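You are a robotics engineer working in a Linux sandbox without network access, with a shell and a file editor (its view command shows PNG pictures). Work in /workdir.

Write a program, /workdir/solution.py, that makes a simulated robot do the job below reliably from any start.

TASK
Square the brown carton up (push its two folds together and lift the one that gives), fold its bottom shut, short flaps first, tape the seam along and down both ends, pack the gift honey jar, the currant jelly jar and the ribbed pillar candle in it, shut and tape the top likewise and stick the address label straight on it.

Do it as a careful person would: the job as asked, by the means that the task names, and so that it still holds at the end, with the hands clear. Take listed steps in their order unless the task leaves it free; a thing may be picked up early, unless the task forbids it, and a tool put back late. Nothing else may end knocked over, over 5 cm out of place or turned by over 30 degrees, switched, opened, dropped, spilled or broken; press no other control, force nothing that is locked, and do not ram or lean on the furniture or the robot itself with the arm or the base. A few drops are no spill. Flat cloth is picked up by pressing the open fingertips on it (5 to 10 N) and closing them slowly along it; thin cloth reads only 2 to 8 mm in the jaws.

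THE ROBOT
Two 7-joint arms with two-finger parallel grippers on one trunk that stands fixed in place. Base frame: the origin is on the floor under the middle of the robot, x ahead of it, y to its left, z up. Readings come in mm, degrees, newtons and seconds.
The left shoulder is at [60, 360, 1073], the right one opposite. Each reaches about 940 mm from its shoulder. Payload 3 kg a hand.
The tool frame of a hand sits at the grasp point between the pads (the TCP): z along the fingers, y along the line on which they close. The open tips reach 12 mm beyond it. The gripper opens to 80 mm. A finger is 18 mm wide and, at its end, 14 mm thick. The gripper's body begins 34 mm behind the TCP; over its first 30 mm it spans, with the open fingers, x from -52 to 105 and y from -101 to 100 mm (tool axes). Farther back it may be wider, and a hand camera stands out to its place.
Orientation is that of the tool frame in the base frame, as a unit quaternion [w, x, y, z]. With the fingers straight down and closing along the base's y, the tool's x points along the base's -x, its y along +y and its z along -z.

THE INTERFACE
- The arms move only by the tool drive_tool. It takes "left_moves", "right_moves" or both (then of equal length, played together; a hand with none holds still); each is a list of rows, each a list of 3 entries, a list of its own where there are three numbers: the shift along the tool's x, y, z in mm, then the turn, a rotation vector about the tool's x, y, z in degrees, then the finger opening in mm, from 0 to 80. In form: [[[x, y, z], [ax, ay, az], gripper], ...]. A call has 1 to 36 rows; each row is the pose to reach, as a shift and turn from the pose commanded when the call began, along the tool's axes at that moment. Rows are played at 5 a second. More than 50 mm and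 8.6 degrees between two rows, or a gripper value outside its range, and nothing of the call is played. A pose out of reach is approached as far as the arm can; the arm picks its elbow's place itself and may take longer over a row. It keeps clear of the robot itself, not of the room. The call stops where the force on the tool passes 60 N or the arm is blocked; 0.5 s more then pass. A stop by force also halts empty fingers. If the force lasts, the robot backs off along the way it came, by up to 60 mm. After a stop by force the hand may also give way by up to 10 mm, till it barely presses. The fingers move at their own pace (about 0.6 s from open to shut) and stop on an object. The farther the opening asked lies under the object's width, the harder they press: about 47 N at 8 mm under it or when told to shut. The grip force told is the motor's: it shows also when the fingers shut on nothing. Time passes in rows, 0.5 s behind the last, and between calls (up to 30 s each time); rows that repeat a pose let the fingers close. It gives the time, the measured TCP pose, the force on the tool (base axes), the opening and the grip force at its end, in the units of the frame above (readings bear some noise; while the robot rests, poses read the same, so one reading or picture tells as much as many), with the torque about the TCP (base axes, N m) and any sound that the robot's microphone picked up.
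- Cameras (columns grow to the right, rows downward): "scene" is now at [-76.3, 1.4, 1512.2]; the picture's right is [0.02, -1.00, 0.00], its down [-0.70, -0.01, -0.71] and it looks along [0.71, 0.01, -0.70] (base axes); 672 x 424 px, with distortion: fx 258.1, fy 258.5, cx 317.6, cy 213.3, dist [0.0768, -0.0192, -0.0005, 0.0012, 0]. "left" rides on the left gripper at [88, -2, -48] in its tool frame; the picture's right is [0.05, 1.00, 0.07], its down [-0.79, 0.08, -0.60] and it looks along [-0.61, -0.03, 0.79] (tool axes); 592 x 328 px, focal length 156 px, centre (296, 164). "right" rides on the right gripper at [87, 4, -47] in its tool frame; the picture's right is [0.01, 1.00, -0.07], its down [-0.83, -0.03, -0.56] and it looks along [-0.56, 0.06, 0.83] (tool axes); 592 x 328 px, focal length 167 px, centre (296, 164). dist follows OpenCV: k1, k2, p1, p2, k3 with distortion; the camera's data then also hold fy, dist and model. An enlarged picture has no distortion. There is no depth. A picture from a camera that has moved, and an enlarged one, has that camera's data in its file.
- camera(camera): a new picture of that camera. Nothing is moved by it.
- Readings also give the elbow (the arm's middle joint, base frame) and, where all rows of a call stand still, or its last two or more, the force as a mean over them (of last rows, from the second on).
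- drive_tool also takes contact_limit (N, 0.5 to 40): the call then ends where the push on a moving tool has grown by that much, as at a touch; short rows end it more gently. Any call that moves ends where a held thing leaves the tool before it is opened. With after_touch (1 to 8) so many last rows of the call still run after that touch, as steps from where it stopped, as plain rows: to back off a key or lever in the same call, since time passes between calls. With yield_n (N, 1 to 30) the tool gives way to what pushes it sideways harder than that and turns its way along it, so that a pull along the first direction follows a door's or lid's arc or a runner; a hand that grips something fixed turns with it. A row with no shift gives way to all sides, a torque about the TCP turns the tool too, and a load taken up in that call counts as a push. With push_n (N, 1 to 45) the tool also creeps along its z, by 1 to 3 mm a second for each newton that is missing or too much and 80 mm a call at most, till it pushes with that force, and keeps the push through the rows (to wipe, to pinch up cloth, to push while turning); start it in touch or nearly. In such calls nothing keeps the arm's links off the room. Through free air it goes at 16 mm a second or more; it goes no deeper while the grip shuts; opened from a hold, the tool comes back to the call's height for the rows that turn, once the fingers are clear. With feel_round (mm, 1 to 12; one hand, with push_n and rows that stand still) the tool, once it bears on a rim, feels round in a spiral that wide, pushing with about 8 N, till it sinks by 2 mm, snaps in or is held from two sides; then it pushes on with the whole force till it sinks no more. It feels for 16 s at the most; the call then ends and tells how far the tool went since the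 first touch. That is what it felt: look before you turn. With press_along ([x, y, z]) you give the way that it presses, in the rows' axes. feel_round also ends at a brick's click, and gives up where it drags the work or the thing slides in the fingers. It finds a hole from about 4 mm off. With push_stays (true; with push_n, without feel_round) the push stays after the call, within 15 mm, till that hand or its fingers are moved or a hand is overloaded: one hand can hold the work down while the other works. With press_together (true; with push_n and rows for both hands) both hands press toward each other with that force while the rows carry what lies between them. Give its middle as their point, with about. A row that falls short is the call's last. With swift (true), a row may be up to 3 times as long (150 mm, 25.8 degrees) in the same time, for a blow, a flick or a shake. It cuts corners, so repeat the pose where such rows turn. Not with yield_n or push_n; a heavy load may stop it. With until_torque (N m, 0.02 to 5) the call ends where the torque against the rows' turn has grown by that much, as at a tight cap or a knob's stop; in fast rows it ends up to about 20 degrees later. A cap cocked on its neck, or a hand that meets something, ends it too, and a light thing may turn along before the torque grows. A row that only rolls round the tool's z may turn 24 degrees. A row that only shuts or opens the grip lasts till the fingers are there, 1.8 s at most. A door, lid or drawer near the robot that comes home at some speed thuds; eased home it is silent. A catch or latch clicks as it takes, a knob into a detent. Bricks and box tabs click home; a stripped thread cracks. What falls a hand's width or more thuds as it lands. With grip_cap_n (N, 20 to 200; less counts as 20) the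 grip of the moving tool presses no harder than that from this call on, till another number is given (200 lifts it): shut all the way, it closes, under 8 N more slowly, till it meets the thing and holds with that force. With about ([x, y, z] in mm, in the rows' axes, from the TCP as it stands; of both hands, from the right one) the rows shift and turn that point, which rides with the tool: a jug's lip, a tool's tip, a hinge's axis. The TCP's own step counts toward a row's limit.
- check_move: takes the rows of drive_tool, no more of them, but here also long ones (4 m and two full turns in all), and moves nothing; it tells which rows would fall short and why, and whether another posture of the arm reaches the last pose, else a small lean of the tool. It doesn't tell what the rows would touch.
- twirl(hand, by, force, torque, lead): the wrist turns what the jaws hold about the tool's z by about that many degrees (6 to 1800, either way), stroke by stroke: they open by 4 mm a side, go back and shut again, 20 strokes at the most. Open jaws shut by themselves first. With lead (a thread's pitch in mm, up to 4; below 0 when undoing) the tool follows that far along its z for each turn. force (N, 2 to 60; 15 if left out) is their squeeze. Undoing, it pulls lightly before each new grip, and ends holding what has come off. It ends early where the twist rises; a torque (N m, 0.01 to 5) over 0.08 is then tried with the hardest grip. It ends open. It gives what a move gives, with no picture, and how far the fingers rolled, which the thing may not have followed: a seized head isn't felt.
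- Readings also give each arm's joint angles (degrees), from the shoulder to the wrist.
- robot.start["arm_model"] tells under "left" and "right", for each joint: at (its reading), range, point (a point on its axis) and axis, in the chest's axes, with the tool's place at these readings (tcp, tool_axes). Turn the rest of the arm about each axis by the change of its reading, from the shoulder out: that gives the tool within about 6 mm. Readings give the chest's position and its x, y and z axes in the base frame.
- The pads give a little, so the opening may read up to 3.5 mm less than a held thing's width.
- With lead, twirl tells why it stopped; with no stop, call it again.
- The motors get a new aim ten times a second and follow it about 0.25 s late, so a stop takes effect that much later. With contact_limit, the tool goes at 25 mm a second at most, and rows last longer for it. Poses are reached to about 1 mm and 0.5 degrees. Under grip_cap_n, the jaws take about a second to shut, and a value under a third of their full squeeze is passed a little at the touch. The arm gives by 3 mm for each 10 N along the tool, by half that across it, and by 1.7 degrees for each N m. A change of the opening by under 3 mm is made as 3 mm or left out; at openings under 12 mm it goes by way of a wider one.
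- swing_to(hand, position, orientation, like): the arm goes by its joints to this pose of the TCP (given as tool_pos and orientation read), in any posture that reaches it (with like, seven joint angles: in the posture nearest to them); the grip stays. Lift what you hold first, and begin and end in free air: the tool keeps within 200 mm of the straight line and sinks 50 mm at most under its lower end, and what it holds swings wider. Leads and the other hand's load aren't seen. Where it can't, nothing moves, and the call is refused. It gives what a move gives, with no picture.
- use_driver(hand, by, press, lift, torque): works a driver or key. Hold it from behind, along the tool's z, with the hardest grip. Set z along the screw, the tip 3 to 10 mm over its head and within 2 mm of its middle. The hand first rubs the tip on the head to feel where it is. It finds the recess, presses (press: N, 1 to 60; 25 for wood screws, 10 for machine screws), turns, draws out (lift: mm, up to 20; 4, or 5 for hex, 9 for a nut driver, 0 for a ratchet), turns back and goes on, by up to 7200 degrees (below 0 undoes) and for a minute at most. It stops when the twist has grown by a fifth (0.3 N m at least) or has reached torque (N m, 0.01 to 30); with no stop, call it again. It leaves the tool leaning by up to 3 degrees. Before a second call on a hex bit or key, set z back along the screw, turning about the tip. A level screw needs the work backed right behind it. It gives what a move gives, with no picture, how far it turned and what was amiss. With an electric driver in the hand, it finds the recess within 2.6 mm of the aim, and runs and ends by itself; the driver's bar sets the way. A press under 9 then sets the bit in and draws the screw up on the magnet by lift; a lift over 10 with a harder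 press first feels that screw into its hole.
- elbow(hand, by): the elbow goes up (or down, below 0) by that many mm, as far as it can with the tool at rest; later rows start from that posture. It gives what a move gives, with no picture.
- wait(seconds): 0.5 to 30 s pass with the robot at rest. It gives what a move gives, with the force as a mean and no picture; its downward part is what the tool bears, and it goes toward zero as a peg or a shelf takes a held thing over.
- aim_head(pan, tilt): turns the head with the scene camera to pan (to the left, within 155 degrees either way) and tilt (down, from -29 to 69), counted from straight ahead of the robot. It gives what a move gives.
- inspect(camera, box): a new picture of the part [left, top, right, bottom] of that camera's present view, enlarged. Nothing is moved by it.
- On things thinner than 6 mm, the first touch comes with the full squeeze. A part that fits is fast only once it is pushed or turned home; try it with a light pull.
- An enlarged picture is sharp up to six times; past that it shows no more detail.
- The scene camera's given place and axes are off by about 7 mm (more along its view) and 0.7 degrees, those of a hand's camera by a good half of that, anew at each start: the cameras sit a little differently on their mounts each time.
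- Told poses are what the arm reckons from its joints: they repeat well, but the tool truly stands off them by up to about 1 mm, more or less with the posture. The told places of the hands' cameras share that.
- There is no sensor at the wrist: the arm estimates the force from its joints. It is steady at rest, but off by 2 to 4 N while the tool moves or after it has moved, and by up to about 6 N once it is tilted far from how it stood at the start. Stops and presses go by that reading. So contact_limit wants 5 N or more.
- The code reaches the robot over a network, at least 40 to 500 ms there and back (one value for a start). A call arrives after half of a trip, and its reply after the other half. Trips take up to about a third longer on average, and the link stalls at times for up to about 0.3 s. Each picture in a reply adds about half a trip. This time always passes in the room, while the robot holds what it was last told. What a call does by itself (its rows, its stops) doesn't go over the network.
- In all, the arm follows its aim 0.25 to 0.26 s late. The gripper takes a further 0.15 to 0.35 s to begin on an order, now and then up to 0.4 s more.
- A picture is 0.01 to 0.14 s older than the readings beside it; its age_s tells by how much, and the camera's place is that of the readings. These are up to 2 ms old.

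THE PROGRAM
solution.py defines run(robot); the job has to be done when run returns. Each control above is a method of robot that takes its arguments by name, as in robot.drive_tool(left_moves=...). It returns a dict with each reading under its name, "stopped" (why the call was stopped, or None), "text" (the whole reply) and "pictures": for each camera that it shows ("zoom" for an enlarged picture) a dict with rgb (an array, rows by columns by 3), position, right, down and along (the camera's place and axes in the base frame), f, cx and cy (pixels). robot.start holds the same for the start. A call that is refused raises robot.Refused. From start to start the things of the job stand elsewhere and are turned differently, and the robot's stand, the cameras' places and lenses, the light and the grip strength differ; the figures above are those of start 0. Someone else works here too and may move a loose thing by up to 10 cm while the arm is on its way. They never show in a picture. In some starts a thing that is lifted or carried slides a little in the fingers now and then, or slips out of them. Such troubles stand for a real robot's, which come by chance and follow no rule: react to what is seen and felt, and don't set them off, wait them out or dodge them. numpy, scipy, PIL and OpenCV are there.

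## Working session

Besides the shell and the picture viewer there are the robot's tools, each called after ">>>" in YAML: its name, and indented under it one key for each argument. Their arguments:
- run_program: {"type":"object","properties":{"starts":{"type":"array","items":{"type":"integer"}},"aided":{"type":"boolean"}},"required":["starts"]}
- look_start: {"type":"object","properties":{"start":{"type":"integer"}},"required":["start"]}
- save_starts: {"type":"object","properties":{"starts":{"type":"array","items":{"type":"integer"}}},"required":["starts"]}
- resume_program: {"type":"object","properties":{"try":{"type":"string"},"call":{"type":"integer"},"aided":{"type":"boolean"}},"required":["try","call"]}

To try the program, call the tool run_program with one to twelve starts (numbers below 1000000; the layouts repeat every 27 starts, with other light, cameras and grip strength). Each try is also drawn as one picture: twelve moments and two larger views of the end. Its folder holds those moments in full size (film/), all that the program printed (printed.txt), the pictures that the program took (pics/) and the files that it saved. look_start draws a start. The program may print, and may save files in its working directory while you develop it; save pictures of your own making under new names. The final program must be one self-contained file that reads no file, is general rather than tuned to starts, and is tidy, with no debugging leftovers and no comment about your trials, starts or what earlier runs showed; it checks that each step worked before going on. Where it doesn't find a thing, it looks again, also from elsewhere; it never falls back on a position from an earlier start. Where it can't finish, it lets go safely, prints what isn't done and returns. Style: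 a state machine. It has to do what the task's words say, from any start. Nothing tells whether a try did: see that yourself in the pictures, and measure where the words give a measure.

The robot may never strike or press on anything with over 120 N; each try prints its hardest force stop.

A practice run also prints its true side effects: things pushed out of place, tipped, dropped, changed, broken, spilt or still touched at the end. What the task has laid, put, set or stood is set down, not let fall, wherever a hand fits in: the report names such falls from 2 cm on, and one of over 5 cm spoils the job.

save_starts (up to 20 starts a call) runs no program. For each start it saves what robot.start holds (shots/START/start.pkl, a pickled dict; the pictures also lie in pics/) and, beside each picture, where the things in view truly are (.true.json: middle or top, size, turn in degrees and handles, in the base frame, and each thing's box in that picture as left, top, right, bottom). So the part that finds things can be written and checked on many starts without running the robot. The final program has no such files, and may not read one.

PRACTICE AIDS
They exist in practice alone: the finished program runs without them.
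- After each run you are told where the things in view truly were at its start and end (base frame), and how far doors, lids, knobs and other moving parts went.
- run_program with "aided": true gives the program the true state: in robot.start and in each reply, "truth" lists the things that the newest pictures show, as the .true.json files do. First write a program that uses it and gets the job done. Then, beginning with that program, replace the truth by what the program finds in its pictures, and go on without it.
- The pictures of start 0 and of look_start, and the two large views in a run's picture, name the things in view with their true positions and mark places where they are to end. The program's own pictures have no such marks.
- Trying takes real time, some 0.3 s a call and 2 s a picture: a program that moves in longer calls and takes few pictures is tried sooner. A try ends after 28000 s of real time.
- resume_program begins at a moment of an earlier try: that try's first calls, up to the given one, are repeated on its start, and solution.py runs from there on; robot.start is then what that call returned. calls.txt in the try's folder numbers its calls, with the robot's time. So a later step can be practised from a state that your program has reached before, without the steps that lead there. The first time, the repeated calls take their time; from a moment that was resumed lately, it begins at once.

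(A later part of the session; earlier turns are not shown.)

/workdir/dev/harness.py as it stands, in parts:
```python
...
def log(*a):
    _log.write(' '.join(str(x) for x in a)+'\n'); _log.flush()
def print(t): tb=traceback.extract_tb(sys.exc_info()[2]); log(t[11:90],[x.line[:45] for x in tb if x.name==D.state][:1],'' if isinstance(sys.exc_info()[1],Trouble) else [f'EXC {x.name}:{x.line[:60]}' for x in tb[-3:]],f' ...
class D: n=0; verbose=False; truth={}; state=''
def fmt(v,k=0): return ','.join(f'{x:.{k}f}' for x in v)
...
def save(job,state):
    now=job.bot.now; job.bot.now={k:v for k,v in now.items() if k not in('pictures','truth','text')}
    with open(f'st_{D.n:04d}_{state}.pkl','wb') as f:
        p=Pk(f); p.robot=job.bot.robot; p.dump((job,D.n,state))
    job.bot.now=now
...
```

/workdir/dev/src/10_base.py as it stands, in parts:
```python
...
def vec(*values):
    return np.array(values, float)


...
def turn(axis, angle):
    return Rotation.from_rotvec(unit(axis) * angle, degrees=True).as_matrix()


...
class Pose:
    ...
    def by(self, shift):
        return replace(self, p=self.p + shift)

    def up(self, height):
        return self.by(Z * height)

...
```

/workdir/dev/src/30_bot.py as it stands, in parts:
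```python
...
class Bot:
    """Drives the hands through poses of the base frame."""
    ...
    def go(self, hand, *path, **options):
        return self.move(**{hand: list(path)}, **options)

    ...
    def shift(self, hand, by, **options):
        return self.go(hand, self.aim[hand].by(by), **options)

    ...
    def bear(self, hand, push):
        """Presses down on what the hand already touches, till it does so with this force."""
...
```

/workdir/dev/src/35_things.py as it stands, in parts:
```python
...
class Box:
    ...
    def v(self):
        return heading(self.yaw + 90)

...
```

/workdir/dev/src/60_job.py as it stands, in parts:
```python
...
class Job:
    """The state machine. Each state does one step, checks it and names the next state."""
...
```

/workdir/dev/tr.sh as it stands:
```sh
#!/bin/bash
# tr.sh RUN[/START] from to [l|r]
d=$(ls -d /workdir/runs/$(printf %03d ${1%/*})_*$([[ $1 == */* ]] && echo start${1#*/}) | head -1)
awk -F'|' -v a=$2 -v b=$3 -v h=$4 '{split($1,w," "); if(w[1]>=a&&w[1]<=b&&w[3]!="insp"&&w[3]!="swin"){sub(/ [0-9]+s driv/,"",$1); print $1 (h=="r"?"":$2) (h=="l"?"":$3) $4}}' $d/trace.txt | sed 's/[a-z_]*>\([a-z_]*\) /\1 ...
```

```bash
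cd /workdir/dev; python mont.py 2>&1 | tail -1; cat mont.py | head -20; python - <<'E'
from PIL import Image
import glob
fs=['/workdir/runs/104_start126/pics/%s_zoom.png'%n for n in ('264','273','312')]
im=[Image.open(f) for f in fs]; print([i.size for i in im])
im=[i.resize((600,int(600*i.size[1]/i.size[0]))) for i in im]
M=Image.new('RGB',(1800,max(i.size[1] for i in im)))
for k,i in enumerate(im): M.paste(i,(600*k,0))
M.save('/tmp/m.png')
E
```

```text
ValueError: cannot write empty image
#!/usr/bin/env python3
"""mont.py [-c cols] [-w width] files/ids... -> /tmp/m.png (ids are picture numbers in the latest run)"""
import sys,glob,os
from PIL import Image,ImageDraw
a=sys.argv[1:]; cols=2; w=672; run=sorted(glob.glob('/workdir/runs/*'),key=lambda s:int(os.path.basename(s).split('_')[0]))[-1]; out='/tmp/m.png'
while a and a[0].startswith('-'):
    if a[0]=='-c': cols=int(a[1])
    if a[0]=='-w': w=int(a[1])
    if a[0]=='-o': out=a[1]
    if a[0]=='-r': run=glob.glob('/workdir/runs/%03d_*'%int(a[1]))[0]
    a=a[2:]
fs=[]
allp=sorted(glob.glob(run+'/pics/*.png'),key=lambda s:int(os.path.basename(s).split('_')[0]))
for x in a:
    if x=='all': fs+=[f for f in allp if not os.path.basename(f).startswith('000')]
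    elif x.startswith('last'): fs+=allp[-int(x[4:]):]
    elif x.isdigit(): fs+=sorted(glob.glob(run+'/pics/%03d_*.png'%int(x)))
    elif os.path.exists(x): fs.append(x)
    else: fs+=sorted(glob.glob(run+'/'+x))
ims=[]
[(672, 422), (592, 328), (672, 422)]
```

```bash
cd /workdir/dev; cat /workdir/runs/104_start126/printed.txt | head; ./tr.sh 104/126 54 126 | cut -c1-170; sed -n '/    def stand_up/,/    def fold_long/p' src/60_job.py
```

```text
55 stand_up>swing l 400,450,1300 F0,-1,1 T0,0.1,-0.1 g40.2/0 r* 400,-450,1300 F0,3,2 T-0.2,-0.2,-0.1 g44.1/0 
57 stand_up approach l 400,450,1300 F-2,0,2 T0.1,-0.2,-0.1 g40.2/0 r* 537,-174,901 F-1,0,0 T0.3,-0.2,-0.1 g44.1/0 
58 reach reach l 400,450,1300 F0,0,0 T0.1,0.1,-0.1 g40.2/0 r* 568,-141,901 F3,0,0 T0.2,-0.2,0.3 g44.1/0 
59 jaws l 400,450,1300 F1,0,0 T0.1,0.1,-0.1 g40.2/0 r* 568,-142,901 F3,0,0 T0.2,-0.2,0.3 g3.5/23 
60 stand_up raise l 400,450,1300 F0,0,0 T0.1,0.1,-0.1 g40.2/0 r* 719,-85,1018 F0,0,1 T0.2,0,-0.1 g3.5/23 
61 stand_up set down l 400,450,1299 F-1,0,0 T0.1,0.1,-0.1 g40.2/0 r* 720,-85,989 F2,4,6 T-0.1,-0.4,0.2 g3.5/24 
62 jaws l 400,450,1300 F-1,0,0 T0.1,0.1,-0.1 g40.2/0 r* 719,-85,988 F0,1,4 T0,-0.1,-0.1 g30.4/0 
63 stand_up leave l 400,450,1299 F-1,0,1 T0.1,0,-0.1 g40.2/0 r* 720,-86,1048 F0,1,2 T-0.1,-0.1,0.2 g30.4/0 
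64 park l 400,450,1299 F0,-2,1 T0,0.2,-0.1 g40.2/0 r* 595,-231,1069 F0,2,2 T0,-0.2,0 g30.4/0 
68 spread>swing l* 400,450,1300 F-1,-1,2 T-0.1,0.1,-0.1 g44.1/0 r 400,-450,1300 F0,2,2 T0,-0.2,-0.1 g30.4/0 
70 spread>swing l 541,120,1069 F-2,-1,2 T0.2,0,0 g44.1/0 r* 400,-450,1300 F-1,1,3 T0.2,-0.4,0.1 g0/24 
72 spread approach l* 680,-57,1043 F0,-1,2 T0.2,0.4,-0.1 g44.1/0 r* 656,-320,1051 F-1,2,2 T-0.1,-0.2,0 g0/23 
73 reach straddle l* 680,-57,987 F-1,0,1 T0.1,0.2,0 g44.1/0 r 656,-320,1051 F-1,2,2 T-0.1,-0.2,0 g0/23 
74 jaws l* 680,-57,987 F-1,0,1 T0.1,0.3,0.1 g3.5/23 r 656,-320,1051 F-1,2,2 T-0.1,-0.2,0 g0/24 
75 spread draw l* 662,-66,987 F-1,1,5 T0.1,0.2,0.1 g3.5/23 r 656,-319,1052 F0,2,2 T-0.2,-0.1,0 g0/24 
76 bear l* 662,-66,987 F-2,2,12 T0.1,0.3,0.1 g3.5/23 r 656,-319,1052 F0,2,2 T-0.3,-0.1,0 g0/23 
77 bear l* 662,-66,987 F-1,2,15 T0.1,0.3,0.1 g3.5/23 r 656,-319,1052 F0,2,2 T-0.3,-0.1,0 g0/24 
78 spread enter l 661,-66,987 F-1,2,14 T0.1,0.2,0.1 g3.5/23 r* 683,-213,991 F-2,2,2 T-0.3,-0.2,0 g0/23 
79 gently bend right l 662,-67,987 F-3,1,14 T0,0.2,0 g3.5/23 r* 668,-278,900 F-1,-1,10 T0.1,-0.3,-0.1 g0/23 
80 spread off right l 662,-67,987 F-4,2,14 T0.1,0.1,0 g3.5/23 r* 670,-264,977 F-2,0,1 T0.1,-0.5,-0.1 g0/24 
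81 jaws l* 662,-67,987 F-1,0,2 T0.1,0.2,0.1 g43.3/0 r 671,-264,976 F-2,0,2 T0,-0.5,-0.1 g0/24 
82 spread leave l* 661,-65,1047 F-2,0,1 T-0.1,0.1,-0.1 g43.3/0 r* 670,-264,1056 F-1,1,2 T-0.1,0.1,0 g0/24 
83 park l* 534,120,1070 F-1,0,2 T0,0.2,-0.1 g43.3/0 r* 632,-270,1069 F-1,1,2 T0,-0.4,0 g0/24 
88 fold_short>swing l 471,120,1070 F0,-1,2 T0.2,0.1,0 g43.3/0 r* 490,-450,1300 F-1,0,2 T0,-0.2,0 g0/24 
90 fold_short approach l* 555,-132,1036 F0,-1,1 T0.1,0.3,-0.3 g43.3/0 r* 805,-236,1057 F-1,-1,2 T0.1,-0.1,-0.1 g0/23 
91 reach straddle l* 555,-131,982 F0,0,4 T0.2,0.2,0 g43.3/0 r 804,-236,1057 F0,-1,3 T0.1,0.1,0 g0/23 
92 jaws l* 555,-131,983 F0,-1,5 T0.4,0.1,-0.1 g3.5/26 r 804,-236,1058 F0,-1,3 T0.1,0.1,0 g0/24 
93 fold_short draw l* 547,-149,983 F-3,-1,5 T0.5,0.2,0.1 g3.5/26 r 804,-236,1058 F0,-1,3 T0,0.1,-0.1 g0/24 
94 fold_short behind first l 547,-150,983 F-3,-1,4 T0.4,0.1,0.1 g3.5/26 r* 793,-228,987 F-1,2,4 T-0.4,-0.2,0.2 g0/24 
95 bear l* 547,-150,983 F-4,-1,10 T0.7,0.1,0.1 g3.5/26 r 793,-228,987 F-1,2,4 T-0.4,-0.2,0.2 g0/23 
96 bear l* 547,-150,983 F-4,-1,15 T0.7,0.1,0 g3.5/27 r 793,-228,987 F-1,2,4 T-0.4,-0.2,0.2 g0/23 
97 gently tip first l 548,-149,983 F-3,0,15 T0.5,0.2,0 g3.5/27 r* 780,-222,974 F1,-1,12 T0.3,0.1,0 g80/0 
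98 fold_short square l* 564,-105,981 F-7,-1,5 T0.2,0.4,-0.1 g3.5/27 r 781,-222,972 F4,-1,7 T0.1,0.1,0.1 g79.6/0 
99 crease_between_walls l* 568,-99,981 F-6,0,5 T0.1,0.5,-0.1 g3.5/28 r 781,-222,971 F4,-2,6 T0.1,0,0.1 g79.6/0 
100 _short>bear l* 568,-99,981 F-7,1,12 T0.2,0.6,-0.1 g3.5/27 r 780,-222,971 F4,-1,6 T0.1,-0.1,0.1 g79.6/0 
101 _short>bear l* 568,-99,981 F-7,0,13 T0.2,0.6,-0.1 g3.5/27 r 781,-221,971 F4,-1,5 T0.1,-0.1,0 g79.6/0 
102 crease_between_walls l 570,-97,981 F-2,0,3 T0.1,0.3,0 g3.5/27 r* 768,-214,947 F0,0,5 T-0.2,-0.1,0 g79.6/0 TOUCH
103 _short>bear l 570,-97,981 F-3,0,3 T0.1,0.3,0 g3.5/27 r* 768,-213,946 F-1,0,9 T0,0.2,0 g80/0 
104 _short>bear l 570,-97,981 F-2,0,3 T0.1,0.3,0 g3.5/27 r* 768,-213,946 F-1,0,12 T0,0.3,0 g80/0 
105 crease_between_walls l* 574,-89,981 F-3,0,3 T0.2,0.3,-0.1 g3.5/26 r 768,-212,944 F-2,0,10 T0,0.2,0.2 g80/0 
106 _short>bear l* 575,-89,980 F-5,1,11 T0.3,0.4,0 g3.5/28 r 768,-212,944 F-1,1,10 T0,0.2,0.2 g80/0 
107 _short>bear l* 575,-88,980 F-5,0,14 T0.2,0.4,0 g3.5/26 r 768,-212,944 F0,1,10 T0,0.2,0.1 g80/0 
108 crease_between_walls l 575,-87,981 F-2,1,2 T0.1,0.5,-0.1 g3.5/26 r* 766,-213,941 F0,-2,7 T0,-0.1,0.1 g80/0 TOUCH
109 _short>bear l 575,-87,981 F-2,2,3 T0.1,0.4,-0.1 g3.5/26 r* 766,-212,941 F-2,-2,12 T0.2,0.2,0.1 g80/0 
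110 crease_between_walls l* 580,-80,981 F-4,-2,4 T0.2,0.3,-0.2 g3.5/26 r 766,-212,938 F-1,0,7 T0.1,0.1,0 g80/0 
111 _short>bear l* 580,-80,981 F-5,-1,12 T0.3,0.3,-0.2 g3.5/26 r 766,-212,938 F-1,0,7 T0.1,0.1,-0.1 g80/0 
112 _short>bear l* 580,-81,981 F-6,-1,14 T0.4,0.3,-0.2 g3.5/27 r 766,-212,938 F-1,0,7 T0.1,0.1,-0.1 g80/0 
113 crease_between_walls l 580,-80,981 F-4,0,14 T0.3,0.3,-0.2 g3.5/27 r* 769,-213,911 F-2,2,7 T-0.1,-0.2,0.1 g80/0 
114 crease_between_walls square l* 569,-103,982 F0,4,8 T0.6,0.2,-0.1 g3.5/27 r 768,-214,910 F-4,0,5 T0,-0.1,-0.1 g80/0 
115 fold_short anchor l 568,-104,982 F-2,2,9 T0.7,0.2,-0.1 g3.5/27 r* 800,-232,926 F1,2,9 T-0.2,0.3,0.1 g80/0 
116 bear l 568,-104,982 F-1,2,8 T0.7,0.2,-0.1 g3.5/26 r* 800,-232,926 F0,2,19 T0,0.7,0.1 g80/0 
117 bear l 568,-104,982 F-1,2,8 T0.7,0.2,-0.1 g3.5/27 r* 800,-232,926 F0,2,23 T0,0.8,0.1 g80/0 
118 jaws l* 568,-104,983 F0,-1,2 T0.3,-0.1,-0.3 g16.4/0 r 801,-231,926 F1,3,23 T0.1,0.8,0.2 g80/0 
119 fold_short behind second l* 538,-88,985 F-1,1,2 T-0.1,0,0 g0/43 r 801,-231,926 F1,3,23 T0.1,0.8,0.1 g80/0 
120 gently crease second l* 562,-103,900 F-2,1,6 T-0.2,0.1,0.1 g79.6/0 r 801,-231,926 F2,1,22 T0.4,0.8,-0.1 g80/0 
121 fold_short leave l* 546,-94,1032 F0,0,2 T0,0.3,-0.2 g79.6/0 r* 797,-230,1046 F-2,2,0 T-0.2,-0.4,0.1 g80/0 
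122 park l* 486,119,1068 F-1,-1,2 T0.1,0.2,-0.1 g79.6/0 r* 628,-258,1064 F0,0,1 T0,-0.1,-0.2 g80/0 
126 fold_long>swing l* 400,450,1300 F-1,0,2 T-0.2,0.2,0.1 g71.8/0 r 401,-450,1301 F2,2,2 T-0.1,0.1,-0.1 g80/0 
    def stand_up(self):
        bot = self.bot
        self.box = Box(self.layout.spot + Z * ON_FLAPS, WORK_YAW, self.lying.corner)
        script = bot.begin([stand_script(self.lying, self.box, slant) for slant in (20, 30, 12)])
        bot.both(script["approach"])
        bot.reach(script["reach"])
        bot.jaws("right", 0, grip_cap_n=25)
        require(bot.gap("right") > 2, "the flap is not in the jaws")
        self.holding("right", script["raise"])
        bot.both(script["raise"], hold=2)
        bot.both(script["set down"], step=6, hold=1)
        self.held = None
        bot.jaws("right", 30)
        bot.both(script["leave"])
        bot.park()
        return "find_tube"

    def find_tube(self):
        """Looks whether the opened carton stands or still lies."""
        eyes = self.eyes
        with suppress(Trouble):
            self.lying = eyes.lying_carton(self.lying, (15, 15, 6, 4))
        lying_fit = eyes.fit
        with suppress(Trouble):
            self.see(UPRIGHT)
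        require(max(lying_fit, eyes.fit) > 0.4, "the opened carton is not to be seen")
        if lying_fit > eyes.fit:
            return "stand_up"
        self.done("squaring the carton")
        return self.due()

    def find_carton(self):
        """Looks how far a broken-off step has got with the flaps."""
        self.see(*set(product(*zip(self.flaps, self.aimed_flaps))))
        if self.eyes.is_shut(self.box):
            self.see(SHUT)
            return "hold_shut"
        return "fold_long" if self.aimed_flaps == SPRUNG else self.due()

    def on_spot(self):
        """The carton as it should stand for the work on its flaps."""
        return replace(self.box, c=vec(*self.layout.spot[:2], self.box.c[2]), yaw=WORK_YAW + 90 - self.box.corner)

    def fetch_carton(self):
        bot, walls = self.bot, [wall for wall, angle in zip(WALLS, self.flaps) if abs(angle) < 14]
        script = bot.begin([drag_script(hand, self.box, self.on_spot(), wall, side)
                            for wall in walls[::-1] for hand in HANDS[::-1] for side in (1, -1)])
        hand, = lanes(script)
        bot.both(script["approach"])
        bot.reach(script["straddle"])
        bot.jaws(hand, 0, grip_cap_n=25)
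        require(bot.gap(hand) > 2, "the flap is not in the jaws")
        self.box = self.on_spot()
        bot.both(script["draw"], step=10, hold=2)
        bot.jaws(hand, 44)
        bot.both(script["leave"], step=20)
        bot.park()
        self.see()
        return self.due()

    def spread(self):
        bot, found, self.box = self.bot, self.box, self.on_spot()
        self.aimed_flaps = FLARED if self.bottom_shut else ONE_OUT
        script = bot.begin([spread_script(found, self.box, self.bottom_shut)])
        bot.both(script["approach"])
        bot.reach(script["straddle"])
        bot.jaws("left", 0, grip_cap_n=25)
        bot.both(script["draw"], step=10, hold=2)
        bot.bear("left", 18)
        bot.both(script["enter"], step=25)
        bot.gently(script["bend right"])
        bot.both(script["off right"], step=20)
        if self.bottom_shut:
            bot.both(script["anchor"], step=15, hold=2)
            bot.bear("right", 30)
        bot.jaws("left", 44)
        if self.bottom_shut:
            bot.gently(script["bend left"])
            bot.both(script["off left"], step=20)
            bot.gently(script["bend near"])
        bot.both(script["leave"], step=25)
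        bot.park()
        self.see(self.aimed_flaps)
        require(self.due() != "spread", "the long flaps have not stayed open")
        return self.due()

    def fold_short(self):
        bot, found = self.bot, self.box
        goals = [Box(vec(*self.layout.spot[:2], found.c[2]), WORK_YAW + more) for more in (0, -4)]
        self.aimed_flaps = *SPRUNG[:2], *self.flaps[2:]
        creased = self.flaps[0] - self.flaps[1]
        first, second = HANDS if (creased > 0 if abs(creased) > 35 else found.corner > 90) else HANDS[::-1]
        furthest = 106 if self.bottom_shut else 112
        scripts = [short_flaps_script(found, goal, first, self.bottom_shut, furthest) for goal in goals]
        script = bot.begin(scripts)
        self.box = goals[scripts.index(script)]
        bot.both(script["approach"])
        bot.reach(script["straddle"])
        bot.jaws(second, 0, grip_cap_n=25)
        bot.both(script["draw"], step=10, hold=2)
        bot.both(script["behind first"], step=25)
        bot.bear(second, 16)
        bot.gently(script["tip first"])
        bot.both(script["square"], step=5, hold=1)
        self.crease_between_walls(script, first, second)
        bot.both(script["anchor"], step=15, hold=2)
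        bot.bear(first, 26)
        bot.jaws(second, 16)
        bot.both(script["behind second"], step=25)
        bot.gently(script["crease second"])
        bot.both(script["leave"], step=20)
        bot.park()
        self.see(self.aimed_flaps)
        require(self.due() == "fold_long", "the short flaps have not stayed folded")
        return "fold_long"

    def crease_between_walls(self, script, first, holder):
        """A short flap jams unless the carton is quite square; it is then kept under push while the holder draws on."""
        bot, path, limit = self.bot, script["crease first"], 26
        for aside in (0 if self.bottom_shut else 7, 10, 10, 10, -40, -10):
            bot.shift(holder, self.box.v * aside, step=4)
            bot.bear(holder, 16)
            if not bot.both(path, step=10, hold=2, contact_limit=limit):
                return bot.both(script["square"], step=5)
            bot.bear(first, 15)
            path, limit = path[-2:], 14
        raise Trouble("the short flap jams")

    def fold_long(self):
```

```bash
cd /workdir/dev; cat b.py; cat > x.py <<'E'
_c2=Bot.call
def call2(s,name,**k):
    o=_c2(s,name,**k)
    if name=='drive_tool':
        T={}
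        for cam in ('scene',):
            t=s.robot.camera(camera=cam)['truth']; t=t.get('things',t) if isinstance(t,dict) else t; T.update({x['name']:x for x in t})
        log(D.n,' '.join(f"{k[13:15]}{v['now']:.1f}" for k,v in sorted(T.items()) if 'now' in v and ('top' in k or 'left wall' in k)))
    return o
Bot.call=call2
E
python b.py -r 104/126 54 -s fold_long
```

```text
#!/usr/bin/env python3
"""b.py [-r run state] [-s stop] [-v st1,st2(=2)] [-n (no aid)] : build the dev solution.py"""
import sys,glob,base64,os,py_compile
a=sys.argv[1:]; saved=[]; first=''; stop=''; verb={}; aid=True
while a:
    if a[0]=='-r':
        rn,_,sn=a[1].partition('/'); d=glob.glob('/workdir/runs/%03d_*%s'%(int(rn),sn and 'start'+sn))[0]; f=sorted(glob.glob(f'{d}/st_*{a[2]}.pkl' if not a[2].isdigit() else f'{d}/st_{int(a[2]):04d}_*.pkl'))[-1]
        saved.append(base64.b64encode(open(f,'rb').read()).decode()); print('resume',os.path.basename(d),'call',int(os.path.basename(f).split('_')[1])); a=a[3:]
    elif a[0]=='-s': stop=a[1]; a=a[2:]
    elif a[0]=='-v': verb={x.split('=')[0]:int((x+'=1').split('=')[1]) for x in a[1].split(',')}; a=a[2:]
    elif a[0]=='-f': first=a[1]; a=a[2:]
    elif a[0]=='-n': aid=False; a=a[1:]
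src=''.join(open(f).read() for f in sorted(glob.glob('/workdir/dev/src/*.py')))+open('/workdir/dev/harness.py').read()
if aid: src+=open('/workdir/dev/aid.py').read()
if os.path.exists('/workdir/dev/x.py'): src+=open('/workdir/dev/x.py').read()
open('/workdir/solution.py','w').write(src+f'SAVED={saved!r}; STOP_AT={stop!r}; START={first!r}; VERBOSE={verb!r}\n'); py_compile.compile('/workdir/solution.py',doraise=True)
from lint import lint
print(lint(open('/workdir/solution.py').read()) or 'ok')
resume 104_start126 call 54
ok
```

>>> resume_program:
  try: "104_start126"
  call: 54
  aided: true

```text
start 126: the program ran to its end; ended at 272 s after 138 calls; force stops 0; side effects: none; picture: runs/105_start126/film.png
truly, at the start (base frame, mm): brown carton middle [665.0, -23.0, 740.0], turned -82.0 degrees; gift honey jar middle [597.0, 284.0, 774.0], turned -7.0 degrees; brown carton inside top [623.0, -29.0, 822.0], turned -82.0 degrees; currant jelly jar middle [688.0, 265.0, 774.0], turned 118.0 degrees; ribbed pillar candle middle [762.0, 195.0, 769.0], turned -109.0 degrees; address label middle [863.0, 104.0, 814.0], turned -89.0 degrees; brown carton back bottom flap middle [600.0, -194.0, 750.0], turned to 0.0 degrees (shut 90.0, open 0.0); brown carton front bottom flap middle [577.0, -36.0, 740.0], turned to 0.0 degrees (shut 90.0, open 0.0); brown carton left bottom flap middle [576.0, -5.0, 747.0], turned to 0.0 degrees (shut 90.0, open 0.0); brown carton back wall middle [688.0, -181.0, 750.0], turned to 178.0 degrees (shut 90.0, open 0.0); brown carton left wall middle [660.0, 7.0, 747.0], turned to 2.0 degrees (shut 90.0, open 0.0); brown carton left top flap middle [744.0, 19.0, 747.0], turned to 0.0 degrees (shut 90.0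, open 0.0); brown carton back top flap middle [775.0, -168.0, 750.0], turned to 0.0 degrees (shut 90.0, open 0.0); brown carton front top flap middle [753.0, -10.0, 740.0], turned to 0.0 degrees (shut 90.0, open 0.0); parcel string ball middle [775.0, 404.0, 769.0], turned -121.0 degrees
truly, at the end (base frame, mm): brown carton middle [635.0, -206.0, 868.0], turned -28.0 degrees; gift honey jar middle [597.0, 284.0, 774.0], turned -7.0 degrees; brown carton inside top [673.0, -133.0, 910.0], turned -28.0 degrees; currant jelly jar middle [688.0, 265.0, 774.0], turned 118.0 degrees; ribbed pillar candle middle [762.0, 195.0, 769.0], turned -109.0 degrees; address label middle [863.0, 104.0, 814.0], turned -89.0 degrees
truly, parts that move: brown carton back bottom flap turns from 90 (shut) to 0 (open) degrees: 0 at the start, -8.6 to 0.4 on the way, -1.3 at the end; brown carton front bottom flap turns from 90 (shut) to 0 (open) degrees: 0 at the start, -133.1 to 0.1 on the way, -69.4 at the end; brown carton left bottom flap turns from 90 (shut) to 0 (open) degrees: 0 at the start, -0.1 to 89 on the way, 53.1 at the end; brown carton back wall turns from 90 (shut) to 0 (open) degrees: 178 at the start, 45 to 178 on the way, 93 at the end; brown carton left wall turns from 90 (shut) to 0 (open) degrees: 2 at the start, 2 to 135 on the way, 87 at the end; brown carton left top flap turns from 90 (shut) to 0 (open) degrees: 0 at the start, 0 to 0 on the way, -0 at the end; brown carton back top flap turns from 90 (shut) to 0 (open) degrees: 0 at the start, -0.8 to 1.5 on the way, 1.4 at the end; brown carton front top flap turns from 90 (shut) to 0 (open) degrees: 0 at the start, -2.1 to 8.6 on the way, 2.6 at the end
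```

```bash
cd /workdir/dev; cat ../runs/105_start126/log.txt | tr '\n' ';' | cut -c1-3000
```

```text
=stand_up@54;55 ;57 ba0.0 fr1.3 le-0.0 le78.8;58 ba0.0 fr1.3 le-0.0 le78.8;59 ba0.0 fr1.3 le-0.0 le78.8;60 ba0.0 le-0.0 le79.1 ri-0.0;61 ba0.0 le-0.0 le77.9 ri-0.0;62 ba0.2 le-0.0 le78.2 ri-0.0;63 ba0.2 le-0.0 le78.2 ri-0.0;64 fr1.5 le-0.0 le78.2 ri-0.0;=find_tube@65;   lyin 672,-100,-26,88 fit 0.27 FAIL;   upri 657,-139,-26,88 [nan,nan,nan,nan] tilt 90 e 12,-7,-0,-10 [-1,-0,-1,0] fit 0.59;=spread@67;68 ;70 ba0.2 fr1.5 le-0.0 le78.2;72 ba0.2 fr1.5 le-0.0 le78.2;73 ba0.2 le-0.0 le78.2 ri-0.0;74 ba0.2 le-0.0 le78.3 ri-0.0;75 ba0.2 le-0.0 le76.1 ri-0.0;76 ba-0.1 le-0.0 le76.0 ri-0.0;77 ba-0.1 le-0.0 le76.0 ri-0.0;78 ba-0.4 fr1.7 le76.0 ri-0.0;79 ba-0.8 fr2.2 le76.3 ri-0.0;80 ba-0.4 fr1.7 le-0.0 le76.3;81 ba-0.3 fr1.7 le-0.0 le76.2;82 ba-0.3 fr1.7 le-0.0 le76.2;83 fr1.7 le-0.0 le76.2 ri-0.0;   upri 651,-144,-15,88 [nan,nan,nan,nan] tilt 90 e 16,-7,-0,-11 [-1,-0,-0,-70] fit 0.57;=fold_short@86;89 fr1.7 le-0.0 le76.2 ri-0.0;90 ba-0.3 fr1.7 le-0.0 le76.2;91 ba-0.3 fr1.6 le-0.0 le76.2;92 ba-0.3 fr1.5 le-0.0 le69.6;93 fr1.5 le-0.0 le69.5 ri-0.0;94 fr1.5 le-0.0 le69.6 ri-0.0;95 fr1.5 le-0.0 le69.6 ri-0.0;96 fr1.3 le-0.0 le69.5 ri-0.0;97 fr-1.8 le-0.0 le81.4 ri-1.2;98 fr-1.7 le-0.0 le83.2 ri-1.2;99 fr-1.7 le-0.0 le83.3 ri-1.2;100 fr-1.7 le-0.0 le83.3 ri-1.2;101 fr-1.3 le-0.0 le85.0 ri-1.2;102 fr-1.3 le-0.0 le85.0 ri-1.2;103 fr-1.3 le-0.0 le85.0 ri-1.2;104 fr-2.0 le-0.0 le86.5 ri-1.2;105 fr-2.1 le-0.0 le86.5 ri-1.2;106 fr-2.1 le-0.0 le86.5 ri-1.2;107 fr-0.9 le-0.0 le87.2 ri-1.2;108 fr-1.0 le-0.0 le87.2 ri-1.2;109 fr-1.0 le-0.0 le87.2 ri-1.2;110 fr-0.9 le-0.0 le89.7 ri-1.2;111 fr-1.0 le-0.0 le89.7 ri-1.2;112 fr-1.0 le-0.0 le89.7 ri-1.2;113 fr-1.3 le-0.0 le89.7 ri-1.2;114 fr7.9 le-0.0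 le87.3 ri-1.2;115 fr8.6 le-0.0 le87.3 ri-1.2;116 fr8.4 le-0.0 le87.3 ri-1.2;117 fr8.5 le-0.0 le87.3 ri-1.2;118 fr8.5 le-0.0 le87.3 ri-1.2;119 fr7.8 le-0.0 le87.5 ri-1.2;120 fr7.8 le-0.0 le87.5 ri-1.2;121 fr7.1 le-0.0 le87.7 ri-1.2;fold_short: a hand met something in its way ['bot.gently(script["crease second"])']  @121;123 ba1.5 fr6.9 le-0.0 le87.6;124 fr2.6 le-0.0 le87.0 ri-1.2;125 ba1.4 fr2.6 le-0.0 le87.0;127 ba1.4 le-0.0 le87.0;=find_carton@128;   upri 676,-134,-28,88 [nan,nan,nan,nan] tilt 90 e -0,-1,1,-1 [52,54,-2,-67] fit 0.52;== fold_long @130 t=265;    end  ('635,-206,868', -28.0, 90) ('673,-133,910', -28.0);
```

```bash
cd /workdir/dev; cat > x.py <<'E'
_c2=Bot.call
def call2(s,name,**k):
    o=_c2(s,name,**k)
    if name=='drive_tool':
        T={}
        for cam in ('scene','right'):
            t=s.robot.camera(camera=cam)['truth']; t=t.get('things',t) if isinstance(t,dict) else t; T.update({x['name']:x for x in t})
        log(D.n,' '.join(f"{k[13:15]}{v['now']:.1f}" for k,v in sorted(T.items()) if 'now' in v and ('top' in k)),fmt(T['brown carton']['centre']),T['brown carton']['yaw'])
    return o
Bot.call=call2
def poke_in(self, goal):
    bot, start, box = self.bot, self.bot.aim["right"], self.box
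    brace=bot.aim["left"]
    bot.bear("left", 30)
    log('poke',bot.go("right", start, goal, step=5, hold=2, contact_limit=18))
    bot.go("right", start, step=8)
    bot.go("left", brace.up(25), step=8)
    mid=start.by(Z*70-box.v*83)
    bot.go("right", mid, step=15)
    log('push')
    for k in (20,30,40): bot.go("right", mid.by(box.u*k), step=5,hold=1)
    bot.go("right", mid.by(box.u*25), start.by(box.u*25), step=15)
    start,goal,brace=[p.by(box.u*30) for p in (start,goal,brace)]
    bot.go("left", brace.up(25),brace.up(8), step=8)
    bot.go("left", brace, step=4,hold=2)
    bot.bear("left", 30)
    r=bot.go("right", start, goal, step=5, hold=2, contact_limit=18)
    log('poke',r)
    if r:
        bot.go("right", start, step=8)
        bot.bear("left", 14)
        for k in range(5): bot.shift("left",-box.v*6,step=3)
        for k in range(3): bot.shift("left",box.v*6,step=3)
        bot.shift("left",Z*20,step=3)
    raise SystemError
Job.poke_in=poke_in
E
sed -n '/    def step/,/    def back_off/p' src/60_job.py | head -60; python b.py -r 104/126 233 -s find_side_up
```

```text
    def step(self, state):
        self.visits[state] += 1
        try:
            require(self.visits[state] <= VISITS, "the work does not get on")
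            return getattr(self, state)()
        except Exception as trouble:
            print(f"Trouble in {state}: {trouble}")
        stage = state, len(self.undone), len(self.unpacked)
        self.troubles[stage] += 1
        again = self.troubles[stage] < TRIES
        backed_off = self.back_off(["right"] if again and self.holds_flaps else HANDS)
        return AGAIN.get(state, state) if again and backed_off else "end"

    def done(self, part):
        self.undone = [other for other in self.undone if other != part]

    @property
    def bottom_shut(self):
        return "taping its bottom" not in self.undone

    @property
    def unpacked(self):
        if "packing" not in self.undone:
            return []
        return [good for good in GOODS if not (self.bottom_shut and self.box.holds(self.goods[good]))]

    # ------------------------------------------------------------ helpers of several states

    def back_off(self, hands):
resume 104_start126 call 233
ok
```

>>> resume_program:
  try: "104_start126"
  call: 233
  aided: true

```text
start 126: the program ran to its end; ended at 526 s after 49 calls; force stops 1, the hardest at 81 N; side effects: none; picture: runs/106_start126/film.png
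truly, at the start (base frame, mm): brown carton middle [665.0, -23.0, 740.0], turned -82.0 degrees; gift honey jar middle [597.0, 284.0, 774.0], turned -7.0 degrees; brown carton inside top [623.0, -29.0, 822.0], turned -82.0 degrees; currant jelly jar middle [688.0, 265.0, 774.0], turned 118.0 degrees; ribbed pillar candle middle [762.0, 195.0, 769.0], turned -109.0 degrees; address label middle [863.0, 104.0, 814.0], turned -89.0 degrees; brown carton back bottom flap middle [600.0, -194.0, 750.0], turned to 0.0 degrees (shut 90.0, open 0.0); brown carton front bottom flap middle [577.0, -36.0, 740.0], turned to 0.0 degrees (shut 90.0, open 0.0); brown carton left bottom flap middle [576.0, -5.0, 747.0], turned to 0.0 degrees (shut 90.0, open 0.0); brown carton back wall middle [688.0, -181.0, 750.0], turned to 178.0 degrees (shut 90.0, open 0.0); brown carton left wall middle [660.0, 7.0, 747.0], turned to 2.0 degrees (shut 90.0, open 0.0); brown carton left top flap middle [744.0, 19.0, 747.0], turned to 0.0 degrees (shut 90.0, open 0.0); brown carton back top flap middle [775.0, -168.0, 750.0], turned to 0.0 degrees (shut 90.0, open 0.0); brown carton front top flap middle [753.0, -10.0, 740.0], turned to 0.0 degrees (shut 90.0, open 0.0); parcel string ball middle [775.0, 404.0, 769.0], turned -121.0 degrees
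truly, at the end (base frame, mm): brown carton middle [478.0, -373.0, 162.0], turned -100.0 degrees; gift honey jar middle [597.0, 284.0, 774.0], turned -7.0 degrees; brown carton inside top [522.0, -381.0, 81.0], turned -100.0 degrees; currant jelly jar middle [688.0, 265.0, 774.0], turned 118.0 degrees; ribbed pillar candle middle [762.0, 195.0, 769.0], turned -109.0 degrees; address label middle [863.0, 104.0, 814.0], turned -89.0 degrees
truly, parts that move: brown carton back bottom flap turns from 90 (shut) to 0 (open) degrees: 0 at the start, -19.5 to 3.5 on the way, -7.4 at the end; brown carton front bottom flap turns from 90 (shut) to 0 (open) degrees: 0 at the start, -131.2 to 0.1 on the way, -72.7 at the end; brown carton left bottom flap turns from 90 (shut) to 0 (open) degrees: 0 at the start, 0 to 113.6 on the way, 57.6 at the end; brown carton back wall turns from 90 (shut) to 0 (open) degrees: 178 at the start, 78.2 to 178 on the way, 83.1 at the end; brown carton left wall turns from 90 (shut) to 0 (open) degrees: 2 at the start, 2 to 101.8 on the way, 96.9 at the end; brown carton left top flap turns from 90 (shut) to 0 (open) degrees: 0 at the start, 0 to 0.1 on the way, 0.1 at the end; brown carton back top flap turns from 90 (shut) to 0 (open) degrees: 0 at the start, -1.1 to 16.8 on the way, 4 at the end; brown carton front top flap turns from 90 (shut) to 0 (open) degrees: 0 at the start, 0 to 0 on the way, 0 at the end
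```

```bash
cd /workdir/dev; cat ../runs/106_start126/log.txt | tr '\n' ';' | cut -c1-3000
```

```text
=turn_over@233;235  478,-373,162 -100.0;237  478,-373,162 -100.0;238  478,-373,162 -100.0;239  478,-373,162 -100.0;240  478,-373,162 -100.0;241  478,-373,162 -100.0;242  478,-373,162 -100.0;243  478,-373,162 -100.0;244  478,-373,162 -100.0;245  478,-373,162 -100.0;turn_over: the left hand finds nothing firm to press on ['self.poke_in(script["reach"][-1][1])']  @245;247  478,-373,162 -100.0;248  478,-373,162 -100.0;249  478,-373,162 -100.0;251  478,-373,162 -100.0;== find_side_up @252 t=526;    end  ('478,-373,162', -100.0, 179) ('522,-381,81', -100.0);
```

```bash
cd /workdir/dev
cat > x.py <<'E'
_c2=Bot.call
def call2(s,name,**k):
    o=_c2(s,name,**k)
    if name=='drive_tool' and getattr(D,'on',0):
        T={}
        for cam in ('scene','right'):
            t=s.robot.camera(camera=cam)['truth']; t=t.get('things',t) if isinstance(t,dict) else t; T.update({x['name']:x for x in t})
        D.c=vec(*T['brown carton']['centre']); D.c0=getattr(D,'c0',D.c)
        log(' '.join(f"{k[13:14]}{v['now']:.1f}" for k,v in sorted(T.items()) if 'now' in v and ('top' in k)),fmt((turn(Z,26)@(D.c-D.c0))[:2]),T['brown carton']['yaw'])
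    return o
Bot.call=call2
def poke_in(self, goal):
    bot, start, box = self.bot, self.bot.aim["right"], self.box
    def bear(f): D.on=0; bot.bear("left",f); D.on=1
    def land(b):
        D.on=0; bot.go("left", b.up(25),b.up(8), step=8); bot.go("left", b, step=4,hold=2); bear(30)
    def poke(d):
        r=bot.go("right", start.by(d), goal.by(d), step=5, hold=2, contact_limit=18); log('POKE',r); bot.go("right", start.by(d), step=8); return r
    brace=bot.aim["left"]
    bear(25); bot.shift("left",Z*0.1)
    for k in range(3): bot.shift("left",box.v*6,step=3)
    bot.shift("left",Z*25,step=8); log('SPOILT')
    d=(D.c-D.c0)*[1,1,0]
    land(brace.by(d)); poke(d)
    bot.shift("left",Z*30,step=8)
    mid=start.by(d+Z*70-box.v*83)
    D.on=0; bot.go("right", mid, step=15); D.on=1
    log('PUSH')
    for k in (20,30,40): bot.go("right", mid.by(box.u*k), step=5,hold=1)
    bot.go("right", mid.by(box.u*25), start.by(d+box.u*25), step=15)
    d=(D.c-D.c0)*[1,1,0]
    land(brace.by(d))
    if poke(d):
        bear(25); log('DRAW')
        for k in range(5): bot.shift("left",-box.v*6,step=3)
        for k in range(3): bot.shift("left",box.v*6,step=3)
        bot.shift("left",Z*20,step=3)
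    raise SystemError
Job.poke_in=poke_in
E
python b.py -s find_side_up
```

```text
ok
```

>>> run_program:
  starts: [126,108,117,125]
  aided: true

```text
start 126: the program ran to its end; ended at 568 s after 345 calls; force stops 0; side effects: none; picture: runs/107_start126/film.png
truly, at the start (base frame, mm): brown carton middle [665.0, -23.0, 740.0], turned -82.0 degrees; gift honey jar middle [597.0, 284.0, 774.0], turned -7.0 degrees; brown carton inside top [623.0, -29.0, 822.0], turned -82.0 degrees; currant jelly jar middle [688.0, 265.0, 774.0], turned 118.0 degrees; ribbed pillar candle middle [762.0, 195.0, 769.0], turned -109.0 degrees; address label middle [863.0, 104.0, 814.0], turned -89.0 degrees; brown carton back bottom flap middle [600.0, -194.0, 750.0], turned to 0.0 degrees (shut 90.0, open 0.0); brown carton front bottom flap middle [577.0, -36.0, 740.0], turned to 0.0 degrees (shut 90.0, open 0.0); brown carton left bottom flap middle [576.0, -5.0, 747.0], turned to 0.0 degrees (shut 90.0, open 0.0); brown carton back wall middle [688.0, -181.0, 750.0], turned to 178.0 degrees (shut 90.0, open 0.0); brown carton left wall middle [660.0, 7.0, 747.0], turned to 2.0 degrees (shut 90.0, open 0.0); brown carton left top flap middle [744.0, 19.0, 747.0], turned to 0.0 degrees (shut 90.0, open 0.0); brown carton back top flap middle [775.0, -168.0, 750.0], turned to 0.0 degrees (shut 90.0, open 0.0); brown carton front top flap middle [753.0, -10.0, 740.0], turned to 0.0 degrees (shut 90.0, open 0.0); parcel string ball middle [775.0, 404.0, 769.0], turned -121.0 degrees
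truly, at the end (base frame, mm): brown carton middle [664.0, -232.0, 867.0], turned -25.0 degrees; gift honey jar middle [597.0, 284.0, 774.0], turned -7.0 degrees; brown carton inside top [699.0, -158.0, 910.0], turned -25.0 degrees; currant jelly jar middle [688.0, 265.0, 774.0], turned 118.0 degrees; ribbed pillar candle middle [762.0, 195.0, 769.0], turned -109.0 degrees; address label middle [863.0, 104.0, 814.0], turned -89.0 degrees
truly, parts that move: brown carton back bottom flap turns from 90 (shut) to 0 (open) degrees: 0 at the start, -9.2 to 90.3 on the way, 90.2 at the end; brown carton front bottom flap turns from 90 (shut) to 0 (open) degrees: 0 at the start, -130.7 to 90.3 on the way, 90.1 at the end; brown carton left bottom flap turns from 90 (shut) to 0 (open) degrees: 0 at the start, 0 to 115 on the way, 89.9 at the end; brown carton back wall turns from 90 (shut) to 0 (open) degrees: 178 at the start, 45.1 to 178 on the way, 91.3 at the end; brown carton left wall turns from 90 (shut) to 0 (open) degrees: 2 at the start, 2 to 134.9 on the way, 88.7 at the end; brown carton left top flap turns from 90 (shut) to 0 (open) degrees: 0 at the start, -0.1 to 2.3 on the way, 1.4 at the end; brown carton back top flap turns from 90 (shut) to 0 (open) degrees: 0 at the start, -9.4 to 17.8 on the way, 0 at the end; brown carton front top flap turns from 90 (shut) to 0 (open) degrees: 0 at the start, -2.2 to 17.4 on the way, 4.9 at the end

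start 108: the program ran to its end; ended at 812 s after 366 calls; force stops 0; side effects: none; picture: runs/107_start108/film.png
truly, at the start (base frame, mm): gift honey jar middle [678.0, 147.0, 778.0], turned 37.0 degrees; brown carton inside top [730.0, -211.0, 826.0], turned -96.0 degrees; currant jelly jar middle [652.0, -59.0, 778.0], turned 50.0 degrees; ribbed pillar candle middle [758.0, 200.0, 773.0], turned -77.0 degrees; address label middle [835.0, 16.0, 818.0], turned -85.0 degrees; brown carton front bottom flap middle [683.0, -206.0, 745.0], turned to 0.0 degrees (shut 90.0, open 0.0); brown carton back bottom flap middle [666.0, -365.0, 754.0], turned to 0.0 degrees (shut 90.0, open 0.0); brown carton left bottom flap middle [691.0, -176.0, 751.0], turned to 0.0 degrees (shut 90.0, open 0.0); brown carton right bottom flap middle [667.0, -395.0, 747.0], turned to -0.0 degrees (shut 90.0, open 0.0); brown carton left wall middle [775.0, -185.0, 751.0], turned to 2.0 degrees (shut 90.0, open 0.0); brown carton back wall middle [755.0, -374.0, 754.0], turned to 178.0 degrees (shut 90.0, open 0.0); brown carton left top flap middle [859.0, -195.0, 751.0], turned to 0.0 degrees (shut 90.0, open 0.0); brown carton front top flap middle [860.0, -225.0, 745.0], turned to 0.0 degrees (shut 90.0, open 0.0); brown carton back top flap middle [843.0, -384.0, 754.0], turned to 0.0 degrees (shut 90.0, open 0.0); parcel string ball middle [819.0, 265.0, 773.0], turned -55.0 degrees
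truly, at the end (base frame, mm): brown carton middle [688.0, -207.0, 872.0], turned -26.0 degrees; gift honey jar middle [678.0, 147.0, 778.0], turned 37.0 degrees; brown carton inside top [724.0, -133.0, 914.0], turned -26.0 degrees; currant jelly jar middle [583.0, 163.0, 778.0], turned 51.0 degrees; ribbed pillar candle middle [758.0, 200.0, 773.0], turned -77.0 degrees; address label middle [835.0, 16.0, 818.0], turned -85.0 degrees
truly, parts that move: brown carton front bottom flap turns from 90 (shut) to 0 (open) degrees: 0 at the start, -135.7 to 90.3 on the way, 90.1 at the end; brown carton back bottom flap turns from 90 (shut) to 0 (open) degrees: 0 at the start, -3 to 90.3 on the way, 90.2 at the end; brown carton left bottom flap turns from 90 (shut) to 0 (open) degrees: 0 at the start, -0.9 to 114.9 on the way, 89.9 at the end; brown carton right bottom flap turns from 90 (shut) to 0 (open) degrees: -0 at the start, -0 to 112.1 on the way, 89.9 at the end; brown carton left wall turns from 90 (shut) to 0 (open) degrees: 2 at the start, 2 to 135 on the way, 89.5 at the end; brown carton back wall turns from 90 (shut) to 0 (open) degrees: 178 at the start, 45 to 178 on the way, 90.5 at the end; brown carton left top flap turns from 90 (shut) to 0 (open) degrees: 0 at the start, 0 to 20.4 on the way, 7.6 at the end; brown carton front top flap turns from 90 (shut) to 0 (open) degrees: 0 at the start, -2 to 2.5 on the way, 0.1 at the end

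start 117: the program ran to its end; ended at 670 s after 341 calls; force stops 0; side effects: none; picture: runs/107_start117/film.png
truly, at the start (base frame, mm): gift honey jar middle [807.0, 313.0, 765.0], turned -30.0 degrees; brown carton inside top [646.0, -42.0, 814.0], turned -86.0 degrees; currant jelly jar middle [709.0, 159.0, 765.0], turned -72.0 degrees; ribbed pillar candle middle [638.0, 315.0, 760.0], turned -141.0 degrees; address label middle [903.0, 125.0, 805.0], turned -94.0 degrees; brown carton back bottom flap middle [611.0, -205.0, 741.0], turned to 0.0 degrees (shut 90.0, open 0.0); brown carton front bottom flap middle [599.0, -45.0, 732.0], turned to 0.0 degrees (shut 90.0, open 0.0); brown carton left bottom flap middle [601.0, -15.0, 739.0], turned to 0.0 degrees (shut 90.0, open 0.0); brown carton back wall middle [699.0, -198.0, 741.0], turned to 178.0 degrees (shut 90.0, open 0.0); brown carton left wall middle [686.0, -9.0, 739.0], turned to 2.0 degrees (shut 90.0, open 0.0); brown carton back top flap middle [788.0, -192.0, 741.0], turned to 0.0 degrees (shut 90.0, open 0.0); brown carton front top flap middle [776.0, -32.0, 732.0], turned to 0.0 degrees (shut 90.0, open 0.0); brown carton left top flap middle [770.0, -3.0, 739.0], turned to 0.0 degrees (shut 90.0, open 0.0)
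truly, at the end (base frame, mm): brown carton middle [701.0, -218.0, 859.0], turned -21.0 degrees; gift honey jar middle [807.0, 313.0, 765.0], turned -30.0 degrees; brown carton inside top [730.0, -142.0, 901.0], turned -21.0 degrees; currant jelly jar middle [756.0, 195.0, 765.0], turned -75.0 degrees; ribbed pillar candle middle [638.0, 315.0, 760.0], turned -141.0 degrees; address label middle [903.0, 125.0, 805.0], turned -94.0 degrees
truly, parts that move: brown carton back bottom flap turns from 90 (shut) to 0 (open) degrees: 0 at the start, -4.2 to 90.3 on the way, 90.2 at the end; brown carton front bottom flap turns from 90 (shut) to 0 (open) degrees: 0 at the start, -135 to 90.3 on the way, 90.1 at the end; brown carton left bottom flap turns from 90 (shut) to 0 (open) degrees: 0 at the start, -0.5 to 114.5 on the way, 89.9 at the end; brown carton back wall turns from 90 (shut) to 0 (open) degrees: 178 at the start, 45 to 178 on the way, 92.1 at the end; brown carton left wall turns from 90 (shut) to 0 (open) degrees: 2 at the start, 2 to 135 on the way, 87.9 at the end; brown carton back top flap turns from 90 (shut) to 0 (open) degrees: 0 at the start, -0.4 to 12.4 on the way, 1.6 at the end; brown carton front top flap turns from 90 (shut) to 0 (open) degrees: 0 at the start, -2.3 to 1.4 on the way, 0.1 at the end; brown carton left top flap turns from 90 (shut) to 0 (open) degrees: 0 at the start, 0 to 27.9 on the way, 11.4 at the end

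start 125: the program ran to its end; ended at 773 s after 471 calls; force stops 2, the hardest at 66 N; side effects: none; picture: runs/107_start125/film.png
truly, at the start (base frame, mm): brown carton middle [726.0, -113.0, 740.0], turned -81.0 degrees; gift honey jar middle [709.0, 127.0, 773.0], turned -62.0 degrees; brown carton inside top [685.0, -119.0, 821.0], turned -81.0 degrees; currant jelly jar middle [751.0, 348.0, 773.0], turned -91.0 degrees; ribbed pillar candle middle [637.0, 105.0, 768.0], turned -123.0 degrees; address label middle [871.0, 158.0, 813.0], turned -89.0 degrees; brown carton back bottom flap middle [663.0, -284.0, 749.0], turned to 0.0 degrees (shut 90.0, open 0.0); brown carton front bottom flap middle [638.0, -126.0, 740.0], turned to 0.0 degrees (shut 90.0, open 0.0); brown carton left bottom flap middle [638.0, -96.0, 746.0], turned to 0.0 degrees (shut 90.0, open 0.0); brown carton right bottom flap middle [671.0, -314.0, 742.0], turned to -0.0 degrees (shut 90.0, open 0.0); brown carton back wall middle [750.0, -271.0, 749.0], turned to 178.0 degrees (shut 90.0, open 0.0); brown carton left wall middle [722.0, -83.0, 746.0], turned to 2.0 degrees (shut 90.0, open 0.0); brown carton back top flap middle [838.0, -257.0, 749.0], turned to 0.0 degrees (shut 90.0, open 0.0); brown carton front top flap middle [814.0, -99.0, 740.0], turned to 0.0 degrees (shut 90.0, open 0.0); brown carton left top flap middle [806.0, -70.0, 746.0], turned to 0.0 degrees (shut 90.0, open 0.0); parcel string ball middle [750.0, 455.0, 768.0], turned -117.0 degrees
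truly, at the end (base frame, mm): brown carton middle [706.0, -225.0, 867.0], turned -20.0 degrees; gift honey jar middle [756.0, 129.0, 773.0], turned -63.0 degrees; brown carton inside top [735.0, -148.0, 909.0], turned -20.0 degrees; currant jelly jar middle [751.0, 348.0, 773.0], turned -91.0 degrees; ribbed pillar candle middle [634.0, 183.0, 768.0], turned -123.0 degrees; address label middle [871.0, 158.0, 813.0], turned -89.0 degrees
truly, parts that move: brown carton back bottom flap turns from 90 (shut) to 0 (open) degrees: 0 at the start, -5.7 to 90.3 on the way, 90.2 at the end; brown carton front bottom flap turns from 90 (shut) to 0 (open) degrees: 0 at the start, -134.7 to 90.3 on the way, 90.1 at the end; brown carton left bottom flap turns from 90 (shut) to 0 (open) degrees: 0 at the start, -1 to 114.7 on the way, 89.9 at the end; brown carton right bottom flap turns from 90 (shut) to 0 (open) degrees: -0 at the start, -0 to 113.4 on the way, 89.9 at the end; brown carton back wall turns from 90 (shut) to 0 (open) degrees: 178 at the start, 45 to 178 on the way, 92.4 at the end; brown carton left wall turns from 90 (shut) to 0 (open) degrees: 2 at the start, 2 to 135 on the way, 87.6 at the end; brown carton back top flap turns from 90 (shut) to 0 (open) degrees: 0 at the start, -0.9 to 12.8 on the way, 1.3 at the end; brown carton front top flap turns from 90 (shut) to 0 (open) degrees: 0 at the start, -2.7 to 4.5 on the way, 0.9 at the end
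```

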